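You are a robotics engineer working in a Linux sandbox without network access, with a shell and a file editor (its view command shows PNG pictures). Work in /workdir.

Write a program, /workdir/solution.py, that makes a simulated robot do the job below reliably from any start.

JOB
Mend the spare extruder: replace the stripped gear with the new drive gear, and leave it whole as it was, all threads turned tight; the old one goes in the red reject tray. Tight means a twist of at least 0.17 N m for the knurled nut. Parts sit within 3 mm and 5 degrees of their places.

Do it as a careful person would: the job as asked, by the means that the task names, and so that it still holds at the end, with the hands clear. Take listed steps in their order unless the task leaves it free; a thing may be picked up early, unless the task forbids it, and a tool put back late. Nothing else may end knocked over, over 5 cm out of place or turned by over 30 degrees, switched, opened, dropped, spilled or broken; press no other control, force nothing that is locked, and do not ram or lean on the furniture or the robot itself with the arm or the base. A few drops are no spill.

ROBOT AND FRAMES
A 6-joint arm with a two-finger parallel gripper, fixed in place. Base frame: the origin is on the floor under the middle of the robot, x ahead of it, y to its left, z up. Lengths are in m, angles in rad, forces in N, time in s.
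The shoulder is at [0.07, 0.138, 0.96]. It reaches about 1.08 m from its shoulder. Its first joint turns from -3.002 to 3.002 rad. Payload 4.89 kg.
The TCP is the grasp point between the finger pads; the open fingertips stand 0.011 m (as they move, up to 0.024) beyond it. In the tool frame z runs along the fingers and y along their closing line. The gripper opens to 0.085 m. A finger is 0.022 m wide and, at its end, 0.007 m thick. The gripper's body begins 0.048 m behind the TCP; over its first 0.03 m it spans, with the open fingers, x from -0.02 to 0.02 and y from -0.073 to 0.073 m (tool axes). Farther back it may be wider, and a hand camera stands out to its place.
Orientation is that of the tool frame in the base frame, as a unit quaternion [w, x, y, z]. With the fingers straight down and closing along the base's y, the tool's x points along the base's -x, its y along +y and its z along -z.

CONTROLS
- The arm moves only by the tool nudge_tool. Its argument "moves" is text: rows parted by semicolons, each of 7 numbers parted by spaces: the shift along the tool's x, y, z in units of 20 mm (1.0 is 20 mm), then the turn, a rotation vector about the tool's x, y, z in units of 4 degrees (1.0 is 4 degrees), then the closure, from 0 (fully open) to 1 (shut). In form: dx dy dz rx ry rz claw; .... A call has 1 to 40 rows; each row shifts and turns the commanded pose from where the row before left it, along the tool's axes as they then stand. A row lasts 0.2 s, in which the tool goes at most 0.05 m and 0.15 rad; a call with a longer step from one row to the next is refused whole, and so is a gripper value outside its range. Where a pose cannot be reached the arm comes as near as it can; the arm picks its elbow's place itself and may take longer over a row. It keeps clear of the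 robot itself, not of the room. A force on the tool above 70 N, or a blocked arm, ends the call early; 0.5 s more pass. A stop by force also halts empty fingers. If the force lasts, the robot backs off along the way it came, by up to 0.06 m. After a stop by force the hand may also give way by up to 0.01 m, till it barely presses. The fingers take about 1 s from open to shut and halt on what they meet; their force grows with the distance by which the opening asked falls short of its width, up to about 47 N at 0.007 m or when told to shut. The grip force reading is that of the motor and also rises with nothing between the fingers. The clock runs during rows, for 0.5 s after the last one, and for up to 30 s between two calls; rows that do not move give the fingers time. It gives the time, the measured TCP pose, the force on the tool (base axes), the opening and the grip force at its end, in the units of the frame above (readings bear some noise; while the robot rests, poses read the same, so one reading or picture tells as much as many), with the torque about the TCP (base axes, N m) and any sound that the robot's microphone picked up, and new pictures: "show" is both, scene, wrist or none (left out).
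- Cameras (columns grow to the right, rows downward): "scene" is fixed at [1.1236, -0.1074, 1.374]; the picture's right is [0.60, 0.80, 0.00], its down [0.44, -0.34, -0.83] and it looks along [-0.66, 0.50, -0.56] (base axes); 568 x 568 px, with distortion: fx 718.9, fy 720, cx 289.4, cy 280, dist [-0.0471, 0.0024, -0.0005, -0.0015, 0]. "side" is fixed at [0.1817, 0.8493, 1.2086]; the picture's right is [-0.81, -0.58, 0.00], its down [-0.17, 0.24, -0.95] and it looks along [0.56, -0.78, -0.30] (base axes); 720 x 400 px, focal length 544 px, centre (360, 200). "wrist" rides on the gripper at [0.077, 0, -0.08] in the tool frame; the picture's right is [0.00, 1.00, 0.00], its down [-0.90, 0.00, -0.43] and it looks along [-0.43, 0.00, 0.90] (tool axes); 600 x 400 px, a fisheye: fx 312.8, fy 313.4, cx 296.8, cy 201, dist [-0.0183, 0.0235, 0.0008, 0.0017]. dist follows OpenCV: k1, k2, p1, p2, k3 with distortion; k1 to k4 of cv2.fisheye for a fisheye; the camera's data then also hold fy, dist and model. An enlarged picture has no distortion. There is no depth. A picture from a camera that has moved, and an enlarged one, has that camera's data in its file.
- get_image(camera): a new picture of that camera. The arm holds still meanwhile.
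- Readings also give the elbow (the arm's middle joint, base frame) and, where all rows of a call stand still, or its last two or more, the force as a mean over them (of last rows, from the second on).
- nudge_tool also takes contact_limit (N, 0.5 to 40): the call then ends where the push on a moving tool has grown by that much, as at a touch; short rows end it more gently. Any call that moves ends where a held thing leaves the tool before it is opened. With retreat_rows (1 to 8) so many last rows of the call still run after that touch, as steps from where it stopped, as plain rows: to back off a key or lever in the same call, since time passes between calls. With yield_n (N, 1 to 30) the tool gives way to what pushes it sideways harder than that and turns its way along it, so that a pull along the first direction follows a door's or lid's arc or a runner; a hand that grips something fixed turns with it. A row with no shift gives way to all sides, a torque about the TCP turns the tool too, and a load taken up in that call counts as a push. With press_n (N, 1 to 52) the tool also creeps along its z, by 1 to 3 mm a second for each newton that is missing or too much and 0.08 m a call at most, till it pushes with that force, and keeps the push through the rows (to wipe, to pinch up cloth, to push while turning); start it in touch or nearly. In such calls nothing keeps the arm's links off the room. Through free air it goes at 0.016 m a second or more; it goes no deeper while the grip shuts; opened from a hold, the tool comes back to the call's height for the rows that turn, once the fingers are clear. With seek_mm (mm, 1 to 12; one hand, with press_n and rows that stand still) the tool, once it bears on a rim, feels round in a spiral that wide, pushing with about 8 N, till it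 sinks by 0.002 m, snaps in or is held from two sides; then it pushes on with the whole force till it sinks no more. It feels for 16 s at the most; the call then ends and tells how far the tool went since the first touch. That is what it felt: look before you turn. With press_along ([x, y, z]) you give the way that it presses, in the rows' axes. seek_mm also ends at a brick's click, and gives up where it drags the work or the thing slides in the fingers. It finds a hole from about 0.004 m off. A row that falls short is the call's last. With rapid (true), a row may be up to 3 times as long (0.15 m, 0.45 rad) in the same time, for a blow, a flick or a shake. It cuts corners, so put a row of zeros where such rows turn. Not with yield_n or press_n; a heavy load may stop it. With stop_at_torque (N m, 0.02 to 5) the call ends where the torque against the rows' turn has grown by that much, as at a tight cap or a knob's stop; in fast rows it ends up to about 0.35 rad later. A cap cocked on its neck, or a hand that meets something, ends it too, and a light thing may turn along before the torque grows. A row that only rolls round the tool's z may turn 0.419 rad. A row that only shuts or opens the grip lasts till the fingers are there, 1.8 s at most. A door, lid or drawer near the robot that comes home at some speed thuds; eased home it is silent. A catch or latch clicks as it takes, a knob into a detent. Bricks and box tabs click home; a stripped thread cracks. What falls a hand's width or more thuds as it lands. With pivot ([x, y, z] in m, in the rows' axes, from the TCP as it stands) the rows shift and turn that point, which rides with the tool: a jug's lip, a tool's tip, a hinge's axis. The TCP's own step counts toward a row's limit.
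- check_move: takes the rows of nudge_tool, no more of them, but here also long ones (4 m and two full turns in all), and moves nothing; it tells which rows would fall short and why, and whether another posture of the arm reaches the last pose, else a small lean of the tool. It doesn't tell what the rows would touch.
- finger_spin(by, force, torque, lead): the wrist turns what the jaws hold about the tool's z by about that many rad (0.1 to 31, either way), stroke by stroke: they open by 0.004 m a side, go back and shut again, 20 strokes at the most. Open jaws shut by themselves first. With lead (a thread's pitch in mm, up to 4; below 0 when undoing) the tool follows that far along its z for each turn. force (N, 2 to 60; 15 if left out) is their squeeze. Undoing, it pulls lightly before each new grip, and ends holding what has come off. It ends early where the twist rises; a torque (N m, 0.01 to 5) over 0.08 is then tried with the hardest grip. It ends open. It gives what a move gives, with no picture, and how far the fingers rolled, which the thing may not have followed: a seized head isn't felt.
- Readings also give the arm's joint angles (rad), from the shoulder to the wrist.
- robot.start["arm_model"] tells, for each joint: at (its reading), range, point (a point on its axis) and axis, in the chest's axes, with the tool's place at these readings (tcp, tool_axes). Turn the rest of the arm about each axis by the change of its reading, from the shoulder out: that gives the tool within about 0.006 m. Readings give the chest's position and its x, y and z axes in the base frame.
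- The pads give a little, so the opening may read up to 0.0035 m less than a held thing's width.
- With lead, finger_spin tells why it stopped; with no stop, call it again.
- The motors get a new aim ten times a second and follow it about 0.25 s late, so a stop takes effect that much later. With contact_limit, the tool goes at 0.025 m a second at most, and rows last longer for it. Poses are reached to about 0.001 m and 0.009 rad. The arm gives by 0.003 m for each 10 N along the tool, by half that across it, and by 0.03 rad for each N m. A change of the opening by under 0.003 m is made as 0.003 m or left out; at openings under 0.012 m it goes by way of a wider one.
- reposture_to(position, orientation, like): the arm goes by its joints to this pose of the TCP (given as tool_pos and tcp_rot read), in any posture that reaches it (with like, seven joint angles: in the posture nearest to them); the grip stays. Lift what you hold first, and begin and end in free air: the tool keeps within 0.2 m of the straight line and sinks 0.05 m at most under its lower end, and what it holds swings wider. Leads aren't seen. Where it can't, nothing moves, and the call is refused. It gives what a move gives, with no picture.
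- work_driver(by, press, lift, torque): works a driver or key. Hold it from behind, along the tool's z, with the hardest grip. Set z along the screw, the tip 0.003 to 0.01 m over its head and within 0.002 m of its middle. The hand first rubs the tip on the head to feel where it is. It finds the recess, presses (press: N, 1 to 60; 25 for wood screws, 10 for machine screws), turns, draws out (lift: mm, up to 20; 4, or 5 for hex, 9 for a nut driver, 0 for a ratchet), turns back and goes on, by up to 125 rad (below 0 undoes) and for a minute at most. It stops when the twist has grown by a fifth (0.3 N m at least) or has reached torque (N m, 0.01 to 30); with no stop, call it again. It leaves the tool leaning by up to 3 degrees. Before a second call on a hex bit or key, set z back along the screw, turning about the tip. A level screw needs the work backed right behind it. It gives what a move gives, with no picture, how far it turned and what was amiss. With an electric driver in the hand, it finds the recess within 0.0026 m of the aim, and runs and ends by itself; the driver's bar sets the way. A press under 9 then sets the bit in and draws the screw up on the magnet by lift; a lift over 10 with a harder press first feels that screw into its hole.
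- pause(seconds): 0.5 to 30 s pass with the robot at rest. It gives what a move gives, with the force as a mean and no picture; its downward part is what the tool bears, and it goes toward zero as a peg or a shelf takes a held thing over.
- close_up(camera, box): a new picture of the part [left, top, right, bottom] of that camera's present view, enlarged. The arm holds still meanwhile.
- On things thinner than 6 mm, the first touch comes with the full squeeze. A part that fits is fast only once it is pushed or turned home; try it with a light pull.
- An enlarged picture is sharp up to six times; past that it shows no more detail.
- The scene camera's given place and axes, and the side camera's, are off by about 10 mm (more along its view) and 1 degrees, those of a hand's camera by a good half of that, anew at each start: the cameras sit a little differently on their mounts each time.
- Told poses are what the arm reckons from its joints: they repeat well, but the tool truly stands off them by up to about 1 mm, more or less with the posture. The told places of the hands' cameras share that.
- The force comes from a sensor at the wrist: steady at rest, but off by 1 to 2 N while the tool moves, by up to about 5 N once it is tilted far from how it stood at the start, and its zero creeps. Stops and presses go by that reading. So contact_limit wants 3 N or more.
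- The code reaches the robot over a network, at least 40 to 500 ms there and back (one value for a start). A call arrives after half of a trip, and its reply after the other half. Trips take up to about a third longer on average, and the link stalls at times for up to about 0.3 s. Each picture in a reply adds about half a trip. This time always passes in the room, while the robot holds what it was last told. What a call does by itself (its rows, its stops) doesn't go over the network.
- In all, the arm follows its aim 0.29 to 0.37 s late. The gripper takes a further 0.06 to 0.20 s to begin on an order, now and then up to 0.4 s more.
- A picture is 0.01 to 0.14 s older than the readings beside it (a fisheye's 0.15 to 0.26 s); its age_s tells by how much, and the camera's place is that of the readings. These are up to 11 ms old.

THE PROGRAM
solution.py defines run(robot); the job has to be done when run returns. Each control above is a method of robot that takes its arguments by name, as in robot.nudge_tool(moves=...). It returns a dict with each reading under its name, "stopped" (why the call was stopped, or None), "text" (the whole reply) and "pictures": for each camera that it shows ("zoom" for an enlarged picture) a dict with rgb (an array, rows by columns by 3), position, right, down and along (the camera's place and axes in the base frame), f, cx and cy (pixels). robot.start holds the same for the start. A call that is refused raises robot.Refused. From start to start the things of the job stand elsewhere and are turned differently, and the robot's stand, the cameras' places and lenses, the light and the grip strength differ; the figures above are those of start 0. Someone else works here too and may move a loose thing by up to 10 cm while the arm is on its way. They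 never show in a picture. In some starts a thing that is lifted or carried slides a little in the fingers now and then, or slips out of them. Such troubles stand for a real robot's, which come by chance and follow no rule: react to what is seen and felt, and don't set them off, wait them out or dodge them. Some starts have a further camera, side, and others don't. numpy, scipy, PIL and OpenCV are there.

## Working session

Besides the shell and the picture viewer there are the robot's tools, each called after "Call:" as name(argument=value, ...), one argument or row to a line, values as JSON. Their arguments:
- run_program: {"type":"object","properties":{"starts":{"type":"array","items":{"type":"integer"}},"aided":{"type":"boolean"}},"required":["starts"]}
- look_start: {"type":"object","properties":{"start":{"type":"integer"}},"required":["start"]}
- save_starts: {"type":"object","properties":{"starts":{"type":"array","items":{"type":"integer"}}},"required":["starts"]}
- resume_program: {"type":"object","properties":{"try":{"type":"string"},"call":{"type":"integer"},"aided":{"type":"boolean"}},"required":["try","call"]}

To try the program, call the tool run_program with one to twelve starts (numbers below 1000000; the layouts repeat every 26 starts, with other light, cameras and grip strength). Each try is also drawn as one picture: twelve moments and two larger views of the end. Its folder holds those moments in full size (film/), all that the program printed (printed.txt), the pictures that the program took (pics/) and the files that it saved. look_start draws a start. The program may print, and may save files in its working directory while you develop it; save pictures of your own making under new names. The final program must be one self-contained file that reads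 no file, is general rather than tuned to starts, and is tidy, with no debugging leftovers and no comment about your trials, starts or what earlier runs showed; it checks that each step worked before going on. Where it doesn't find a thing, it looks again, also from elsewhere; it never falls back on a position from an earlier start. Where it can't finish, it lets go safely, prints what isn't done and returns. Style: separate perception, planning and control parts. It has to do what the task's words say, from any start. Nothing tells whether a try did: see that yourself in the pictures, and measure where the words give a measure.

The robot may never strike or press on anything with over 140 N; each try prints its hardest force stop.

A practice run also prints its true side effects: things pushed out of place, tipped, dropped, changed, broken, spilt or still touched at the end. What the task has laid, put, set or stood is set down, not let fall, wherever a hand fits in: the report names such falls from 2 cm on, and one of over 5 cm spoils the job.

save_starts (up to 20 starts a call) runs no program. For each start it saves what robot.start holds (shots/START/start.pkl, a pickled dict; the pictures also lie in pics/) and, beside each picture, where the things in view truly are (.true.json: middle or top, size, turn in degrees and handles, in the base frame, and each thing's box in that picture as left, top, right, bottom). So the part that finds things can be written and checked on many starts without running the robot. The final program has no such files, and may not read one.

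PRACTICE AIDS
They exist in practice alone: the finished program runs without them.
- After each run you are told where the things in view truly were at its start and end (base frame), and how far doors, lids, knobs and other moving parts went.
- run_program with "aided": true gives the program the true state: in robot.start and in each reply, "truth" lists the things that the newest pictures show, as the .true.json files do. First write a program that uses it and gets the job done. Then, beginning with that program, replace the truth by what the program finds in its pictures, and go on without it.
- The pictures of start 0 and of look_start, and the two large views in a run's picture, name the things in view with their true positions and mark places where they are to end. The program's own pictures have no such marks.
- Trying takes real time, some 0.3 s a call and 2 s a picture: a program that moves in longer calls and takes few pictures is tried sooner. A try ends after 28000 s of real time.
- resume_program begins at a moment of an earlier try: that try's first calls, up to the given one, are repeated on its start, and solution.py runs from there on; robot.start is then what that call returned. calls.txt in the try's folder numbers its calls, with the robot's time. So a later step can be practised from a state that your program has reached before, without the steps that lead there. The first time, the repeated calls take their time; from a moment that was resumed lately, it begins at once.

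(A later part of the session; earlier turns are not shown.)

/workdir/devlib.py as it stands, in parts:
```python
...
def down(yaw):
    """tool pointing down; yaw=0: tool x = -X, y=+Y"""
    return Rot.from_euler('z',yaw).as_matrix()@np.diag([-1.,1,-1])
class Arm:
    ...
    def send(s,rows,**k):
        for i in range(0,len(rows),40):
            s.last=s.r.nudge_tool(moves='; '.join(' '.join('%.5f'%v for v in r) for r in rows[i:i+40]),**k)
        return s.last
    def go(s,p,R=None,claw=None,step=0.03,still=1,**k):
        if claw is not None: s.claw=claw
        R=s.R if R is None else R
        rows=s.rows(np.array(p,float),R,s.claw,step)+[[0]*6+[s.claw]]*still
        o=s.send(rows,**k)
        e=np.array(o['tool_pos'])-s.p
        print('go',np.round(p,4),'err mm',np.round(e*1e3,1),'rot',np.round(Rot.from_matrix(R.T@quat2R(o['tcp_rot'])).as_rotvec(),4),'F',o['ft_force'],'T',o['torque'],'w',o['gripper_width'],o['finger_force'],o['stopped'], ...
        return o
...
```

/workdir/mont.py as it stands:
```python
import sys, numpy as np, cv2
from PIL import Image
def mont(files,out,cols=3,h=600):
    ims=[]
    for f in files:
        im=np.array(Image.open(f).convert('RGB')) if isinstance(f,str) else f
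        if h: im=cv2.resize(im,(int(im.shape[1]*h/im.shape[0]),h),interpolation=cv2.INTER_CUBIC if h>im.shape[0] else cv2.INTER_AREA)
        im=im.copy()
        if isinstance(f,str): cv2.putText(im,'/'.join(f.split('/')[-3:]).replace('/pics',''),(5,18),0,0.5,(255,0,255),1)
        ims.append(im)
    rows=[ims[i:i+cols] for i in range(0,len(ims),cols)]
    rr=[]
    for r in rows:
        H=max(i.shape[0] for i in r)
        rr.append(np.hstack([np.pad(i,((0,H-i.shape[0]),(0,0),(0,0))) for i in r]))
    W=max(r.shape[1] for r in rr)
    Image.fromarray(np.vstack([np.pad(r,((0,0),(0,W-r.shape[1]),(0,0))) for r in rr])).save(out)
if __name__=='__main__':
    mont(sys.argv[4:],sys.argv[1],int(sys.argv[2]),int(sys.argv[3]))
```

```bash
cd /workdir; R=runs/004_start0; grep -v '^go' $R/printed.txt | cut -c1-500 | head -14; ls $R/pics; python3 mont.py v/m.png 3 500 $R/pics/0[2-3]*.png
```

```text
time_s: 7.0 | tool_pos: [0.6839, 0.2767, 0.87] | tcp_rot: [0.017, -0.373, 0.927, -0.018] | ft_force: [-0.3, -0.9, 3.8] | torque: [-0.1, -0.15, -0.03] | gripper_width: 0.0861 | finger_force: 2.0 | joint angles: [0.23, 0.572, 0.0, 1.562, 2.173, 1.6, -0.536] | elbow: [0.2819, 0.0589, 1.3171] | joints allow a turn about the tool's z of: [3.491, -2.443] | chest position: [-0.0, -0.0, 0.96] | chest axes: [[1.0, 0.0, 0.0001], [0.0, 1.0, 0.0], [-0.0001, 0.0, 1.0]] | stopped in row 4: the force on the to
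claw 0 [0.6839, 0.2766, 0.8705] [0.2, -1.4, 5.7] 0.0863
time_s: 13.4 | tool_pos: [0.6859, 0.275, 0.8761] | tcp_rot: [0.038, -0.366, 0.929, -0.041] | ft_force: [-2.0, -2.4, 6.4] | torque: [-0.14, -0.2, -0.12] | gripper_width: 0.0692 | finger_force: 2.5 | joint angles: [0.243, 0.557, 0.0, 1.588, 2.229, 1.641, -0.51] | elbow: [0.276, 0.061, 1.321] | joints allow a turn about the tool's z of: [3.491, -2.443] | chest position: [-0.0004, 0.0001, 0.9601] | chest axes: [[1.0, 0.0, 0.0003], [0.0, 1.0, 0.0001], [-0.0003, -0.0001, 1.0]] | stopped in row 5: the 
claw 0.2 [0.686, 0.275, 0.876] [-2.2, -2.5, 7.2] 0.0697
time_s: 19.7 | tool_pos: [0.6856, 0.2764, 0.8783] | tcp_rot: [0.06, -0.36, 0.929, -0.063] | ft_force: [-2.6, -1.9, 6.6] | torque: [-0.09, -0.16, -0.08] | gripper_width: 0.0564 | finger_force: 2.1 | joint angles: [0.258, 0.545, 0.0, 1.621, 2.3, 1.682, -0.489] | elbow: [0.2708, 0.063, 1.3231] | joints allow a turn about the tool's z of: [3.491, -2.443] | chest position: [-0.0004, 0.0001, 0.9601] | chest axes: [[1.0, 0.0001, 0.0003], [-0.0001, 1.0, 0.0001], [-0.0003, -0.0001, 1.0]] | stopped in row
claw 0.35 [0.6857, 0.2763, 0.8783] [-2.3, -2.0, 6.5] 0.0564
time_s: 26.0 | tool_pos: [0.685, 0.2758, 0.8792] | tcp_rot: [0.081, -0.354, 0.928, -0.085] | ft_force: [-2.1, -0.5, 7.1] | torque: [-0.03, -0.09, -0.01] | gripper_width: 0.0429 | finger_force: 1.2 | joint angles: [0.274, 0.536, 0.0, 1.656, 2.37, 1.726, -0.468] | elbow: [0.2672, 0.066, 1.3251] | joints allow a turn about the tool's z of: [3.491, -2.443] | chest position: [-0.0004, 0.0001, 0.9601] | chest axes: [[1.0, 0.0001, 0.0003], [-0.0001, 1.0, 0.0001], [-0.0003, -0.0001, 1.0]] | stopped in r
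claw 0.5 [0.6852, 0.2757, 0.8792] [-2.1, -0.5, 7.2] 0.0429
time_s: 32.1 | tool_pos: [0.6829, 0.2767, 0.8769] | tcp_rot: [0.099, -0.346, 0.927, -0.104] | ft_force: [0.2, -0.4, 0.4] | torque: [0.1, 0.06, 0.03] | gripper_width: 0.026 | finger_force: 0.1 | joint angles: [0.288, 0.534, 0.0, 1.689, 2.44, 1.765, -0.447] | elbow: [0.2651, 0.0681, 1.326] | joints allow a turn about the tool's z of: [3.491, -2.618] | chest position: [-0.0003, 0.0002, 0.9601] | chest axes: [[1.0, 0.0001, 0.0001], [-0.0001, 1.0, 0.0], [-0.0001, 0.0, 1.0]] | stopped in row 4: the fo
claw 0.7 [0.6836, 0.2757, 0.8777] [-0.1, -0.7, 0.3] 0.026
time_s: 41.1 | tool_pos: [0.6803, 0.2797, 0.8453] | tcp_rot: [0.098, -0.346, 0.927, -0.102] | ft_force: [0.4, -0.5, 0.8] | torque: [0.1, 0.07, 0.04] | gripper_width: 0.0 | finger_force: 37.1 | joint angles: [0.293, 0.579, 0.0, 1.712, 2.503, 1.761, -0.442] | elbow: [0.2811, 0.0742, 1.3159] | joints allow a turn about the tool's z of: [3.491, -2.618] | chest position: [0.0, -0.0001, 0.96] | chest axes: [[1.0, 0.0, 0.0], [0.0, 1.0, 0.0], [0.0, 0.0, 1.0]] | stopped in row 18: the force on the tool c
claw 1.0 [0.6804, 0.2797, 0.8453] [0.3, -0.9, 0.9] 0.0
time_s: 102.3 | tool_pos: [0.7568, 0.1962, 0.9406] | tcp_rot: [-0.002, 0.834, -0.552, 0.007] | ft_force: [0.1, -0.3, 0.2] | mean force: [-0.06, -0.23, 0.22] | torque: [0.04, 0.02, 0.0] | gripper_width: 0.0556 | finger_force: 0.2 | joint angles: [0.091, 0.597, 0.0, 1.312, 1.922, 1.578, -1.881] | elbow: [0.2969, 0.0289, 1.312] | chest position: [0.0, -0.0001, 0.96] | chest axes: [[1.0, 0.0, 0.0], [0.0, 1.0, 0.0], [0.0, 0.0, 1.0]] | fingers rolled: -6.004 | strokes: 5
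    spare extruder [0.772, 0.254, 0.868] -108.0 0 [0.82, 0.917]
000_scene.json
000_scene.png
000_side.json
000_side.png
000_wrist.json
000_wrist.png
036_wrist.json
036_wrist.png
037_zoom.json
037_zoom.png
040_wrist.json
040_wrist.png
043_wrist.json
043_wrist.png
044_zoom.json
044_zoom.png
```

View /workdir/v/m.png

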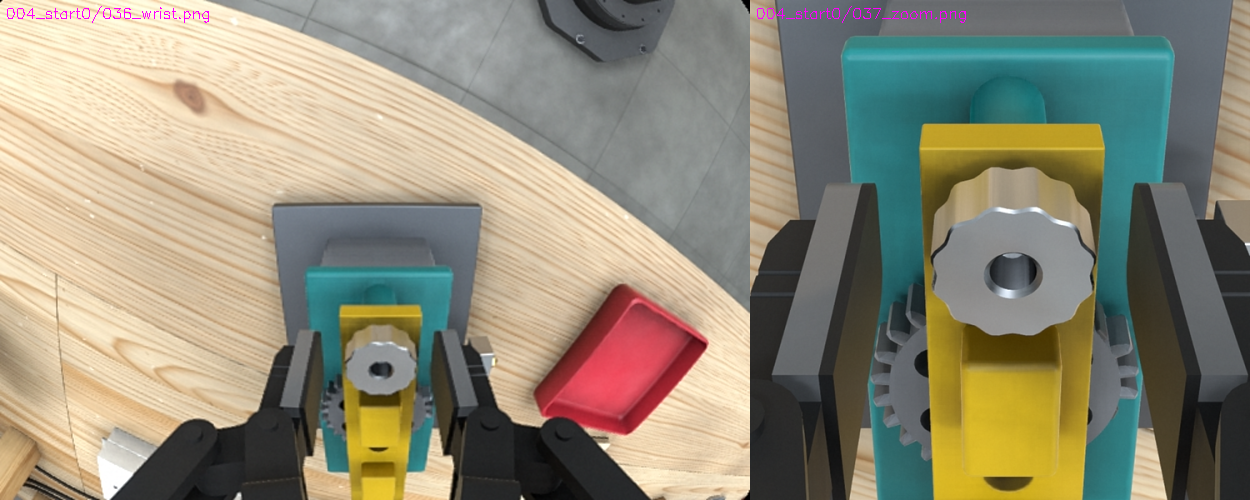

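```bash
cd /workdir; R=runs/004_start0; grep '^go' $R/printed.txt | cut -c1-300; grep -o 'stopped in.*' $R/printed.txt; cat $R/calls.txt | tail -8; python3 mont.py v/m.png 3 500 $R/pics/04*.png $R/film/0[1-3]*
```

```text
go [0.68 0.28 1.06] err mm [ 0.4 -0.1  0.2] rot [ 0.0015 -0.0037  0.0058] F [-0.1, 0.3, 0.2] T [-0.05, -0.03, -0.01] w 0.0853 0.0 None t 2.5
go [0.68 0.28 0.86] err mm [ 3.  -3.2  9.8] rot [ 0.034  -0.0141  0.014 ] F [0.7, -8.0, 21.1] T [-0.47, -0.73, -0.24] w 0.0863 4.7 None t 5.7
go [0.68  0.28  0.825] err mm [ 3.9 -3.3 45. ] rot [ 0.0463 -0.0176  0.0203] F [-0.3, -0.9, 3.8] T [-0.1, -0.15, -0.03] w 0.0861 2.0 stopped in row 4: the force on the tool changed by as much as was asked; the commanded pose now lies on the row's line, as far along as the tool got t 7.0
go [0.68 0.28 0.86] err mm [ 2.9 -2.3  9.3] rot [ 0.0295 -0.014   0.0037] F [1.8, -5.9, 22.0] T [-0.4, -0.84, -0.11] w 0.0868 4.7 None t 9.4
go [0.68 0.28 0.86] err mm [ 4.  -3.4 15.5] rot [ 0.0488 -0.019   0.01  ] F [1.9, -10.0, 33.4] T [-0.76, -1.16, -0.3] w 0.072 15.9 None t 11.9
go [0.68  0.28  0.825] err mm [ 5.9 -5.  51.1] rot [ 0.063  -0.0218  0.0162] F [-2.0, -2.4, 6.4] T [-0.14, -0.2, -0.12] w 0.0692 2.5 stopped in row 5: the force on the tool changed by as much as was asked; the commanded pose now lies on the row's line, as far along as the tool got t 13.4
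go [0.68 0.28 0.86] err mm [ 3.5 -2.1 13.5] rot [ 0.04   -0.0183  0.0095] F [2.7, -10.5, 29.8] T [-0.57, -1.04, -0.25] w 0.072 14.8 None t 15.8
go [0.68 0.28 0.86] err mm [ 5.3 -3.8 17.2] rot [ 0.0477 -0.0217  0.0095] F [7.0, -13.8, 35.6] T [-0.79, -1.21, -0.29] w 0.0595 17.5 None t 18.3
go [0.68  0.28  0.825] err mm [ 5.6 -3.6 53.3] rot [ 0.0574 -0.0243  0.0113] F [-2.6, -1.9, 6.6] T [-0.09, -0.16, -0.08] w 0.0564 2.1 stopped in row 4: the force on the tool changed by as much as was asked; the commanded pose now lies on the row's line, as far along as the tool got t 19.7
go [0.68 0.28 0.86] err mm [ 3.9 -1.8 15.7] rot [ 0.0424 -0.0198  0.0051] F [2.3, -5.7, 35.0] T [-0.68, -0.99, -0.11] w 0.0588 13.7 None t 21.9
go [0.68 0.28 0.86] err mm [ 4.5 -4.9 18.5] rot [ 0.0458 -0.0161  0.0103] F [1.4, -14.0, 39.9] T [-0.72, -1.03, -0.35] w 0.0455 15.9 None t 24.5
go [0.68  0.28  0.825] err mm [ 5.  -4.2 54.2] rot [ 0.0568 -0.0225  0.0104] F [-2.1, -0.5, 7.1] T [-0.03, -0.09, -0.01] w 0.0429 1.2 stopped in row 4: the force on the tool changed by as much as was asked; the commanded pose now lies on the row's line, as far along as the tool got t 26.0
go [0.68 0.28 0.86] err mm [ 2.5 -1.7 16.8] rot [ 0.0397 -0.0231  0.0068] F [-1.6, -7.0, 36.7] T [-0.53, -1.02, -0.15] w 0.0447 11.5 None t 28.3
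go [0.68 0.28 0.86] err mm [ 2.6 -4.6 18.8] rot [ 0.0442 -0.0166  0.0123] F [-4.6, -15.2, 42.7] T [-0.59, -0.91, -0.38] w 0.0289 12.7 None t 30.6
go [0.68  0.28  0.825] err mm [ 2.9 -3.3 51.9] rot [ 0.0502 -0.0206  0.0143] F [0.2, -0.4, 0.4] T [0.1, 0.06, 0.03] w 0.026 0.1 stopped in row 4: the force on the tool changed by as much as was asked; the commanded pose now lies on the row's line, as far along as the tool got t 32.1
go [0.68 0.28 0.86] err mm [-0.3  0.3 -0.1] rot [0. 0. 0.] F [0.2, -0.4, -0.1] T [0.07, 0.03, 0.03] w 0.026 0.1 None t 34.5
go [0.68 0.28 0.86] err mm [-0.3  0.3 -0.1] rot [0. 0. 0.] F [0.0, -0.7, 0.4] T [0.12, 0.02, 0.05] w 0.0 37.5 None t 36.8
go [0.68  0.28  0.825] err mm [ 0.3 -0.3 20.3] rot [0. 0. 0.] F [0.4, -0.5, 0.8] T [0.1, 0.07, 0.04] w 0.0 37.1 stopped in row 18: the force on the tool changed by as much as was asked; the commanded pose now lies on the row's line, as far along as the tool got t 41.1
go [0.68 0.28 0.86] err mm [ 0.4 -0.2 -0.1] rot [0. 0. 0.] F [-0.1, -0.4, 0.1] T [0.07, 0.0, 0.03] w 0.0 37.1 None t 43.4
go [0.68 0.28 1.  ] err mm [-0.1  0.1  0.5] rot [0. 0. 0.] F [0.1, -0.3, 0.1] T [0.07, 0.02, 0.03] w 0.038 0.1 None t 45.3
go [0.754 0.197 0.996] err mm [-0.3  0.1 -0.2] rot [-0.0016 -0.0011 -0.0037] F [-0.5, 0.2, 0.4] T [-0.02, -0.07, 0.0] w 0.038 0.0 None t 47.3
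go [0.754  0.197  0.9365] err mm [-0.5  0.  -0.4] rot [ 0.0011 -0.0016 -0.0009] F [-0.3, 0.1, 0.9] T [0.0, -0.05, 0.02] w 0.038 0.2 None t 48.6
stopped in row 4: the force on the tool changed by as much as was asked; the commanded pose now lies on the row's line, as far along as the tool got t 7.0
stopped in row 4: the force on the tool changed by as much as was asked; the commanded pose now lies on the row's line, as far along as the tool got
stopped in row 5: the force on the tool changed by as much as was asked; the commanded pose now lies on the row's line, as far along as the tool got t 13.4
stopped in row 5: the force on the tool changed by as much as was asked; the commanded pose now lies on the row's line, as far along as the tool got
stopped in row 4: the force on the tool changed by as much as was asked; the commanded pose now lies on the row's line, as far along as the tool got t 19.7
stopped in row 4: the force on the tool changed by as much as was asked; the commanded pose now lies on the row's line, as far along as the tool got
stopped in row 4: the force on the tool changed by as much as was asked; the commanded pose now lies on the row's line, as far along as the tool got t 26.0
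stopped in row 4: the force on the tool changed by as much as was asked; the commanded pose now lies on the row's line, as far along as the tool got
stopped in row 4: the force on the tool changed by as much as was asked; the commanded pose now lies on the row's line, as far along as the tool got t 32.1
stopped in row 4: the force on the tool changed by as much as was asked; the commanded pose now lies on the row's line, as far along as the tool got
stopped in row 18: the force on the tool changed by as much as was asked; the commanded pose now lies on the row's line, as far along as the tool got t 41.1
stopped in row 18: the force on the tool changed by as much as was asked; the commanded pose now lies on the row's line, as far along as the tool got
27 47.3 s nudge_tool
28 48.6 s nudge_tool
29 48.8 s close_up
30 102.3 s finger_spin
31 102.5 s get_image
32 165.5 s finger_spin
33 165.6 s get_image
34 165.8 s close_up
```

View /workdir/v/m.png

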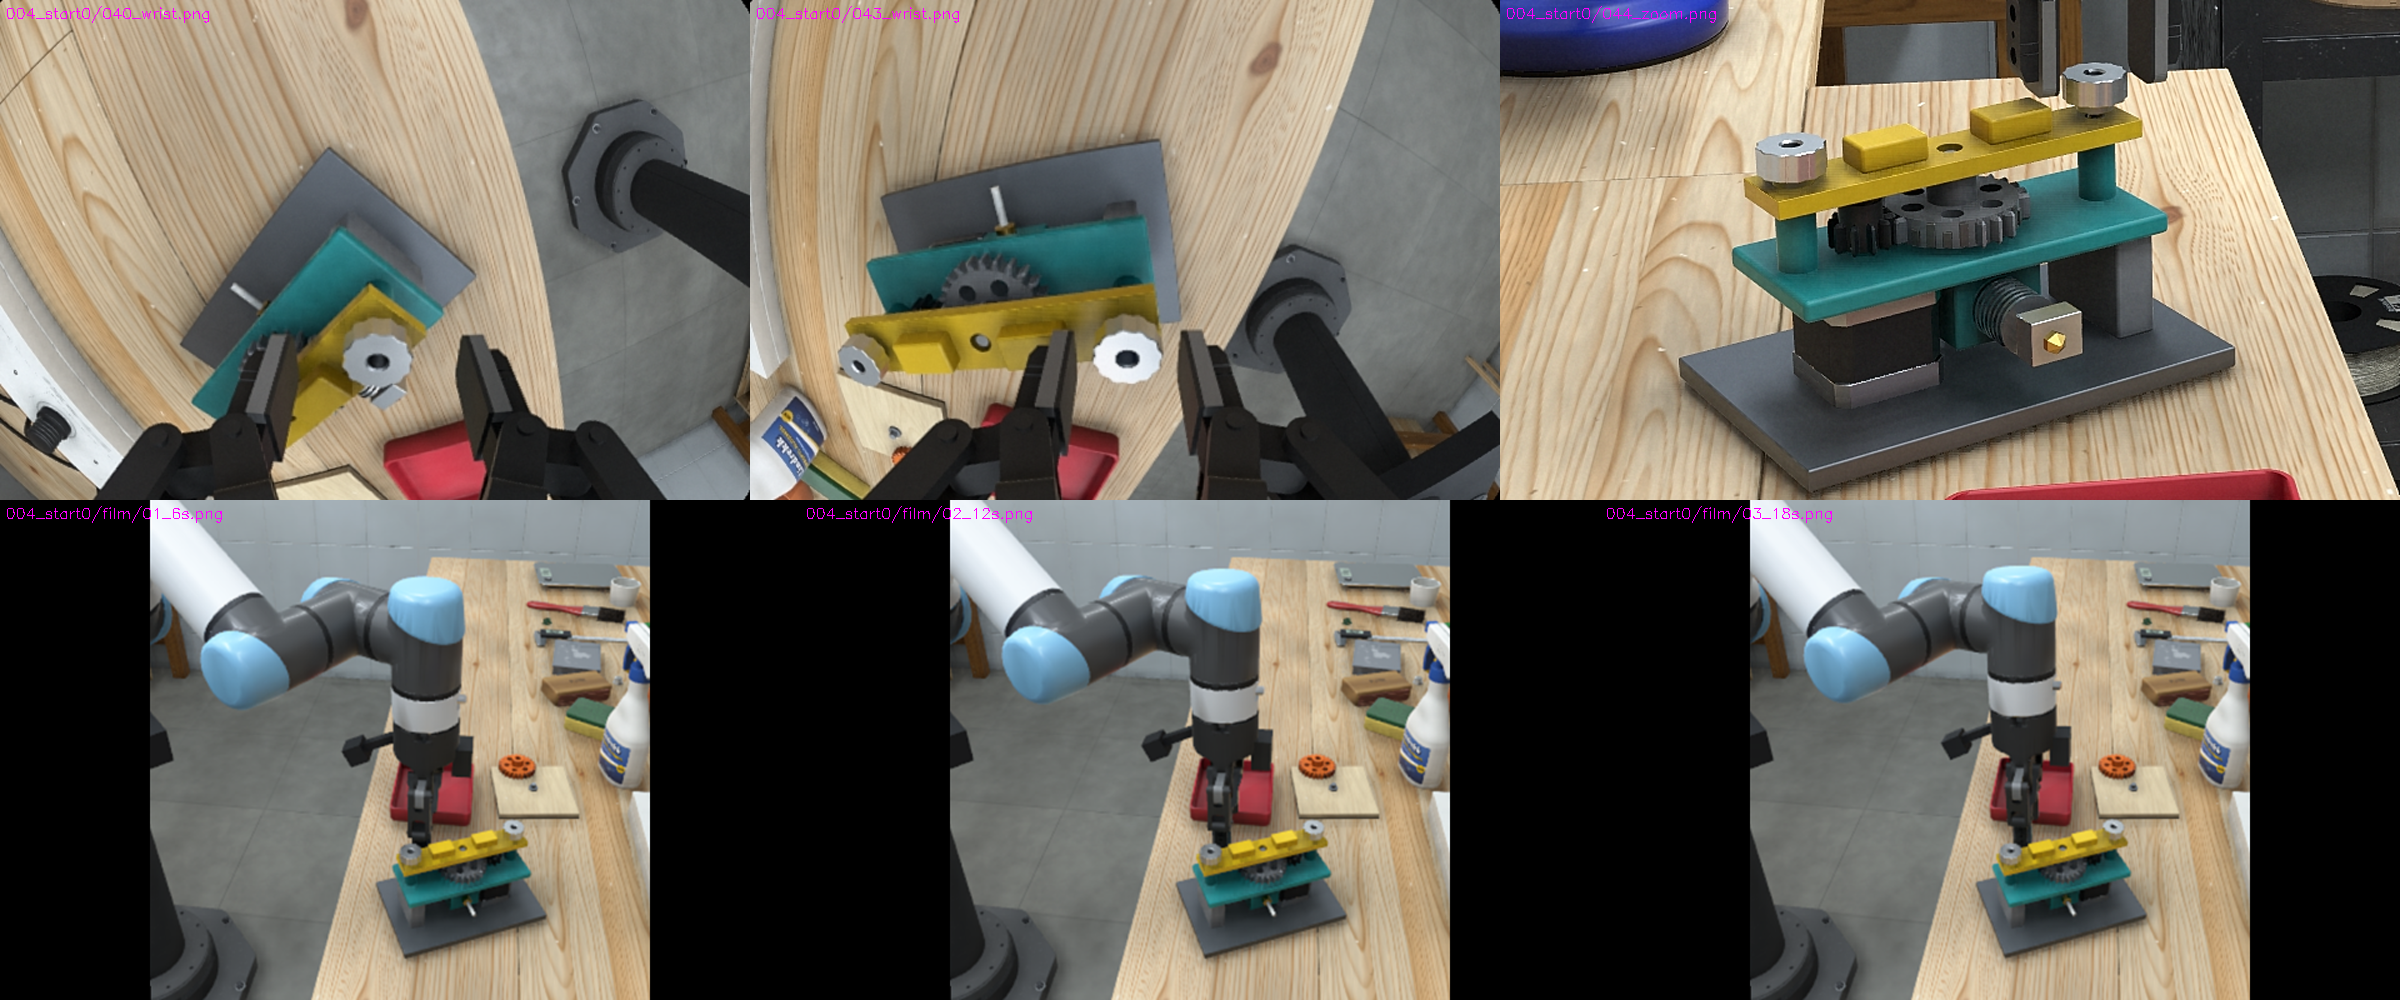

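```bash
cd /workdir; cat > solution.py <<'E'
import sys; sys.path.insert(0,'/workdir')
from devlib import *
def show(o,names=('knurled nut','gear cover','spare extruder')):
    print(o['text'].replace('\n',' | '))
    for t in o.get('truth',[]):
        if t['name'] in names: print('   ',t['name'],t['centre'],t['yaw'],t['tilt'],t['foot_top_z'])
def st(tag,o):
    print(tag,'t',o['time_s'],'p',o['tool_pos'],'F',o['ft_force'],'T',o['torque'],'w',o['gripper_width'],o['finger_force'],'j',o['joint angles'][-1],o['stopped'] or '', [l for l in o['text'].split('\n') if 'sound' in l or 'heard' in l])
def run(robot):
    a=Arm(robot)
    T=robot.start['truth']
    n=[np.array(t['centre']) for t in T if t['name']=='knurled nut']
    P=np.array([0.50,0.48,0.853])
    a.go(P+[0,0,0.2],down(np.radians(45)))
    for claw in (0,0.2,0.35,0.5,0.7,0.8,1.0):
        a.go(P,claw=claw,still=5)
        o=a.go(P-[0,0,0.03],step=0.001,contact_limit=4,still=0)
        o=robot.pause(seconds=0.5); a.last=o; a.p[2]=o['tool_pos'][2]
        st('claw %f'%claw,o)
        a.go(P)
    a.go([*P[:2],1.0],claw=0.58)
    a.go(n[1]+[0,0,0.08],down(np.radians(45-85)))
    tgt=np.array([*n[1][:2],0.9385])
    o=a.go(tgt)
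    for i in range(3):
        o=a.go(a.p+tgt-np.array(o['tool_pos']))
    for k in range(20):
        o=a.send([[0]*6+[1.0]]); st('grip',o)
        if k==0:
            for j in range(8):
                o=a.send([[0,0,0,0,0,-0.5,1.0]]); st('  loosen',o)
            o=a.send([[0,0,0,0,0,4,1.0]][:0]+[[0,0,-0.5/20/8,0,0,-(45-4)/24,1.0]][:0]+[[0,0,0,0,0,-41/8,1.0]]*8+[[0,0,-0.5/20,0,0,0,1]]); st('turn',o)
        else:
            o=a.send([[0,0,0,0,0,-45/8,1.0]]*8+[[0,0,-0.5/20,0,0,0,1]]); st('turn',o)
        if k>=12:
            o=a.send([[0,0,-1.5/20,0,0,0,1]]+[[0]*6+[1]]*2,show='wrist'); st('pull',o); show(o)
            o=a.send([[0,0,1.5/20,0,0,0,1]]+[[0]*6+[1]]*2); st('unpull',o)
        o=a.send([[0]*6+[0.63]]); st('open',o)
        o=a.send([[0,0,0,0,0,45/8,0.63]]*8); st('back',o)
    o=robot.get_image(camera='wrist'); show(o)
    o=robot.close_up(camera='side',box=[210,190,340,300])
E
```

```text
(no output)
```

Call:
run_program(
  starts=[0],
  aided=true,
)

```text
start 0: the program ran to its end; ended at 265 s after 141 calls; force stops 0; side effects: none; picture: runs/005_start0/film.png
truly, at the start (base frame, m): spare extruder middle [0.771, 0.255, 0.868], turned -110.0 degrees; motor pinion middle [0.786, 0.287, 0.889], turned -92.0 degrees; new drive gear middle [0.64, 0.49, 0.839], turned -1.0 degrees; gear cover middle [0.774, 0.253, 0.91], turned -110.0 degrees; knurled nut middle [0.795, 0.31, 0.916], turned -110.0 degrees; knurled nut middle [0.754, 0.197, 0.916], turned -110.0 degrees; stripped gear middle [0.774, 0.253, 0.89], turned -110.0 degrees; red reject tray top [0.604, 0.357, 0.824], turned -45.0 degrees; red reject tray middle [0.604, 0.357, 0.832], turned -45.0 degrees
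truly, at the end (base frame, m): spare extruder middle [0.786, 0.231, 0.868], turned -99.0 degrees; motor pinion middle [0.795, 0.266, 0.889], turned -81.0 degrees; new drive gear middle [0.64, 0.49, 0.839], turned -1.0 degrees; gear cover middle [0.79, 0.231, 0.91], turned -98.0 degrees; knurled nut middle [0.799, 0.29, 0.916], turned -99.0 degrees; knurled nut middle [0.78, 0.171, 0.922], turned 141.0 degrees; stripped gear middle [0.789, 0.231, 0.89], turned -99.0 degrees; red reject tray top [0.604, 0.357, 0.824], turned -45.0 degrees; red reject tray middle [0.604, 0.357, 0.832], turned -45.0 degrees; parts board middle [0.687, 0.475, 0.829], turned -38.0 degrees; printer plug middle [0.967, 0.459, 0.867], turned -45.0 degrees; lamp plug middle [1.048, 0.377, 0.867], turned -45.0 degrees; dryer plug middle [0.886, 0.54, 0.867], turned -45.0 degrees; lamp head middle [1.134, 0.131, 0.977], turned to -0.0 degrees (shut 0.0, open 60.0); alcohol spray bottle middle [0.728, 0.615, 0.932], turned -31.0 degrees; spray bottle trigger middle [0.702, 0.631, 1.0], turned to -0.0 degrees (shut 0.0, open 20.0)
truly, parts that move: spray bottle trigger turns from 0 (shut) to 20 (open) degrees: -0 at the start, -0 to -0 on the way, -0 at the end; lamp head turns from 0 (shut) to 60 (open) degrees: -0 at the start, -0 to -0 on the way, -0 at the end
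2] | torque: [-0.02, 0.0, -0.01] | gripper_width: 0.0 | finger_force: 38.1 | joint angles: [0.089, 0.593, 0.0, 1.316, 1.906, 1.573, -2.349] | elbow: [0.296, 0.0279, 1.312] | joints allow a turn about the tool's z of: [5.411, -0.698] | chest position: [0.0001, -0.0, 0.96] | chest axes: [[1.0, 0.0, 0.0], [0.0, 1.0, 0.0], [0.0, 0.0, 1.0]]
    spare extruder [0.786, 0.231, 0.868] -99.0 0 [0.82, 0.917]
    gear cover [0.79, 0.231, 0.91] -98.0 0 [0.902, 0.919]
    knurled nut [0.799, 0.29, 0.916] -99.0 0 [0.909, 0.923]
    knurled nut [0.78, 0.172, 0.921] -68.0 0 [0.914, 0.928]
unpull t 250.1 p [0.7522, 0.1962, 0.9392] F [-0.4, 0.0, 0.3] T [0.0, -0.05, 0.0] w 0.0 37.4 j -2.349  []
open t 251.6 p [0.7523, 0.1962, 0.9392] F [-0.1, 0.1, 0.3] T [-0.02, -0.01, 0.01] w 0.032 0.0 j -2.349  []
back t 253.9 p [0.7521, 0.1964, 0.9394] F [-0.2, -0.2, -0.1] T [0.02, -0.03, 0.0] w 0.032 0.1 j 0.792  []
grip t 255.5 p [0.752, 0.1965, 0.9394] F [-0.2, 0.1, 0.2] T [0.0, -0.02, 0.0] w 0.0 37.9 j 0.791  []
turn t 258.0 p [0.7522, 0.1964, 0.9392] F [0.3, -0.2, 0.5] T [0.01, 0.04, 0.0] w 0.0 37.5 j -2.349  []
pull t 259.5 p [0.7523, 0.1961, 0.9412] F [0.5, 0.0, -0.2] T [0.0, 0.07, -0.01] w 0.0 38.2 j -2.347  []
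time_s: 259.5 | tool_pos: [0.7523, 0.1961, 0.9412] | tcp_rot: [0.001, 0.939, -0.345, -0.002] | ft_force: [0.5, 0.0, -0.2] | mean force: [0.15, -0.07, -0.09] | torque: [0.0, 0.07, -0.01] | gripper_width: 0.0 | finger_force: 38.2 | joint angles: [0.089, 0.593, 0.0, 1.312, 1.901, 1.571, -2.347] | elbow: [0.296, 0.028, 1.3121] | joints allow a turn about the tool's z of: [5.411, -0.698] | chest position: [0.0001, -0.0, 0.96] | chest axes: [[1.0, 0.0, 0.0], [0.0, 1.0, 0.0], [0.0, 0.0, 1.0]]
    spare extruder [0.786, 0.231, 0.868] -99.0 0 [0.82, 0.917]
    gear cover [0.79, 0.231, 0.91] -98.0 0 [0.902, 0.919]
    knurled nut [0.799, 0.29, 0.916] -99.0 0 [0.909, 0.923]
    knurled nut [0.78, 0.171, 0.921] 36.0 0 [0.914, 0.928]
unpull t 260.9 p [0.7521, 0.1961, 0.9391] F [0.2, -0.3, 0.1] T [0.04, 0.02, 0.0] w 0.0 38.0 j -2.347  []
open t 262.4 p [0.7521, 0.1961, 0.9391] F [-0.3, -0.5, 0.4] T [0.06, -0.05, 0.0] w 0.032 0.0 j -2.347  []
back t 264.8 p [0.752, 0.1961, 0.9395] F [-0.1, 0.1, 0.1] T [-0.01, -0.01, -0.01] w 0.032 0.1 j 0.791  []
taken
    spare extruder [0.786, 0.231, 0.868] -99.0 0 [0.82, 0.917]
    gear cover [0.79, 0.231, 0.91] -98.0 0 [0.902, 0.919]
    knurled nut [0.799, 0.29, 0.916] -99.0 0 [0.909, 0.923]
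    knurled nut [0.78, 0.171, 0.922] 141.0 0 [0.915, 0.929]
```

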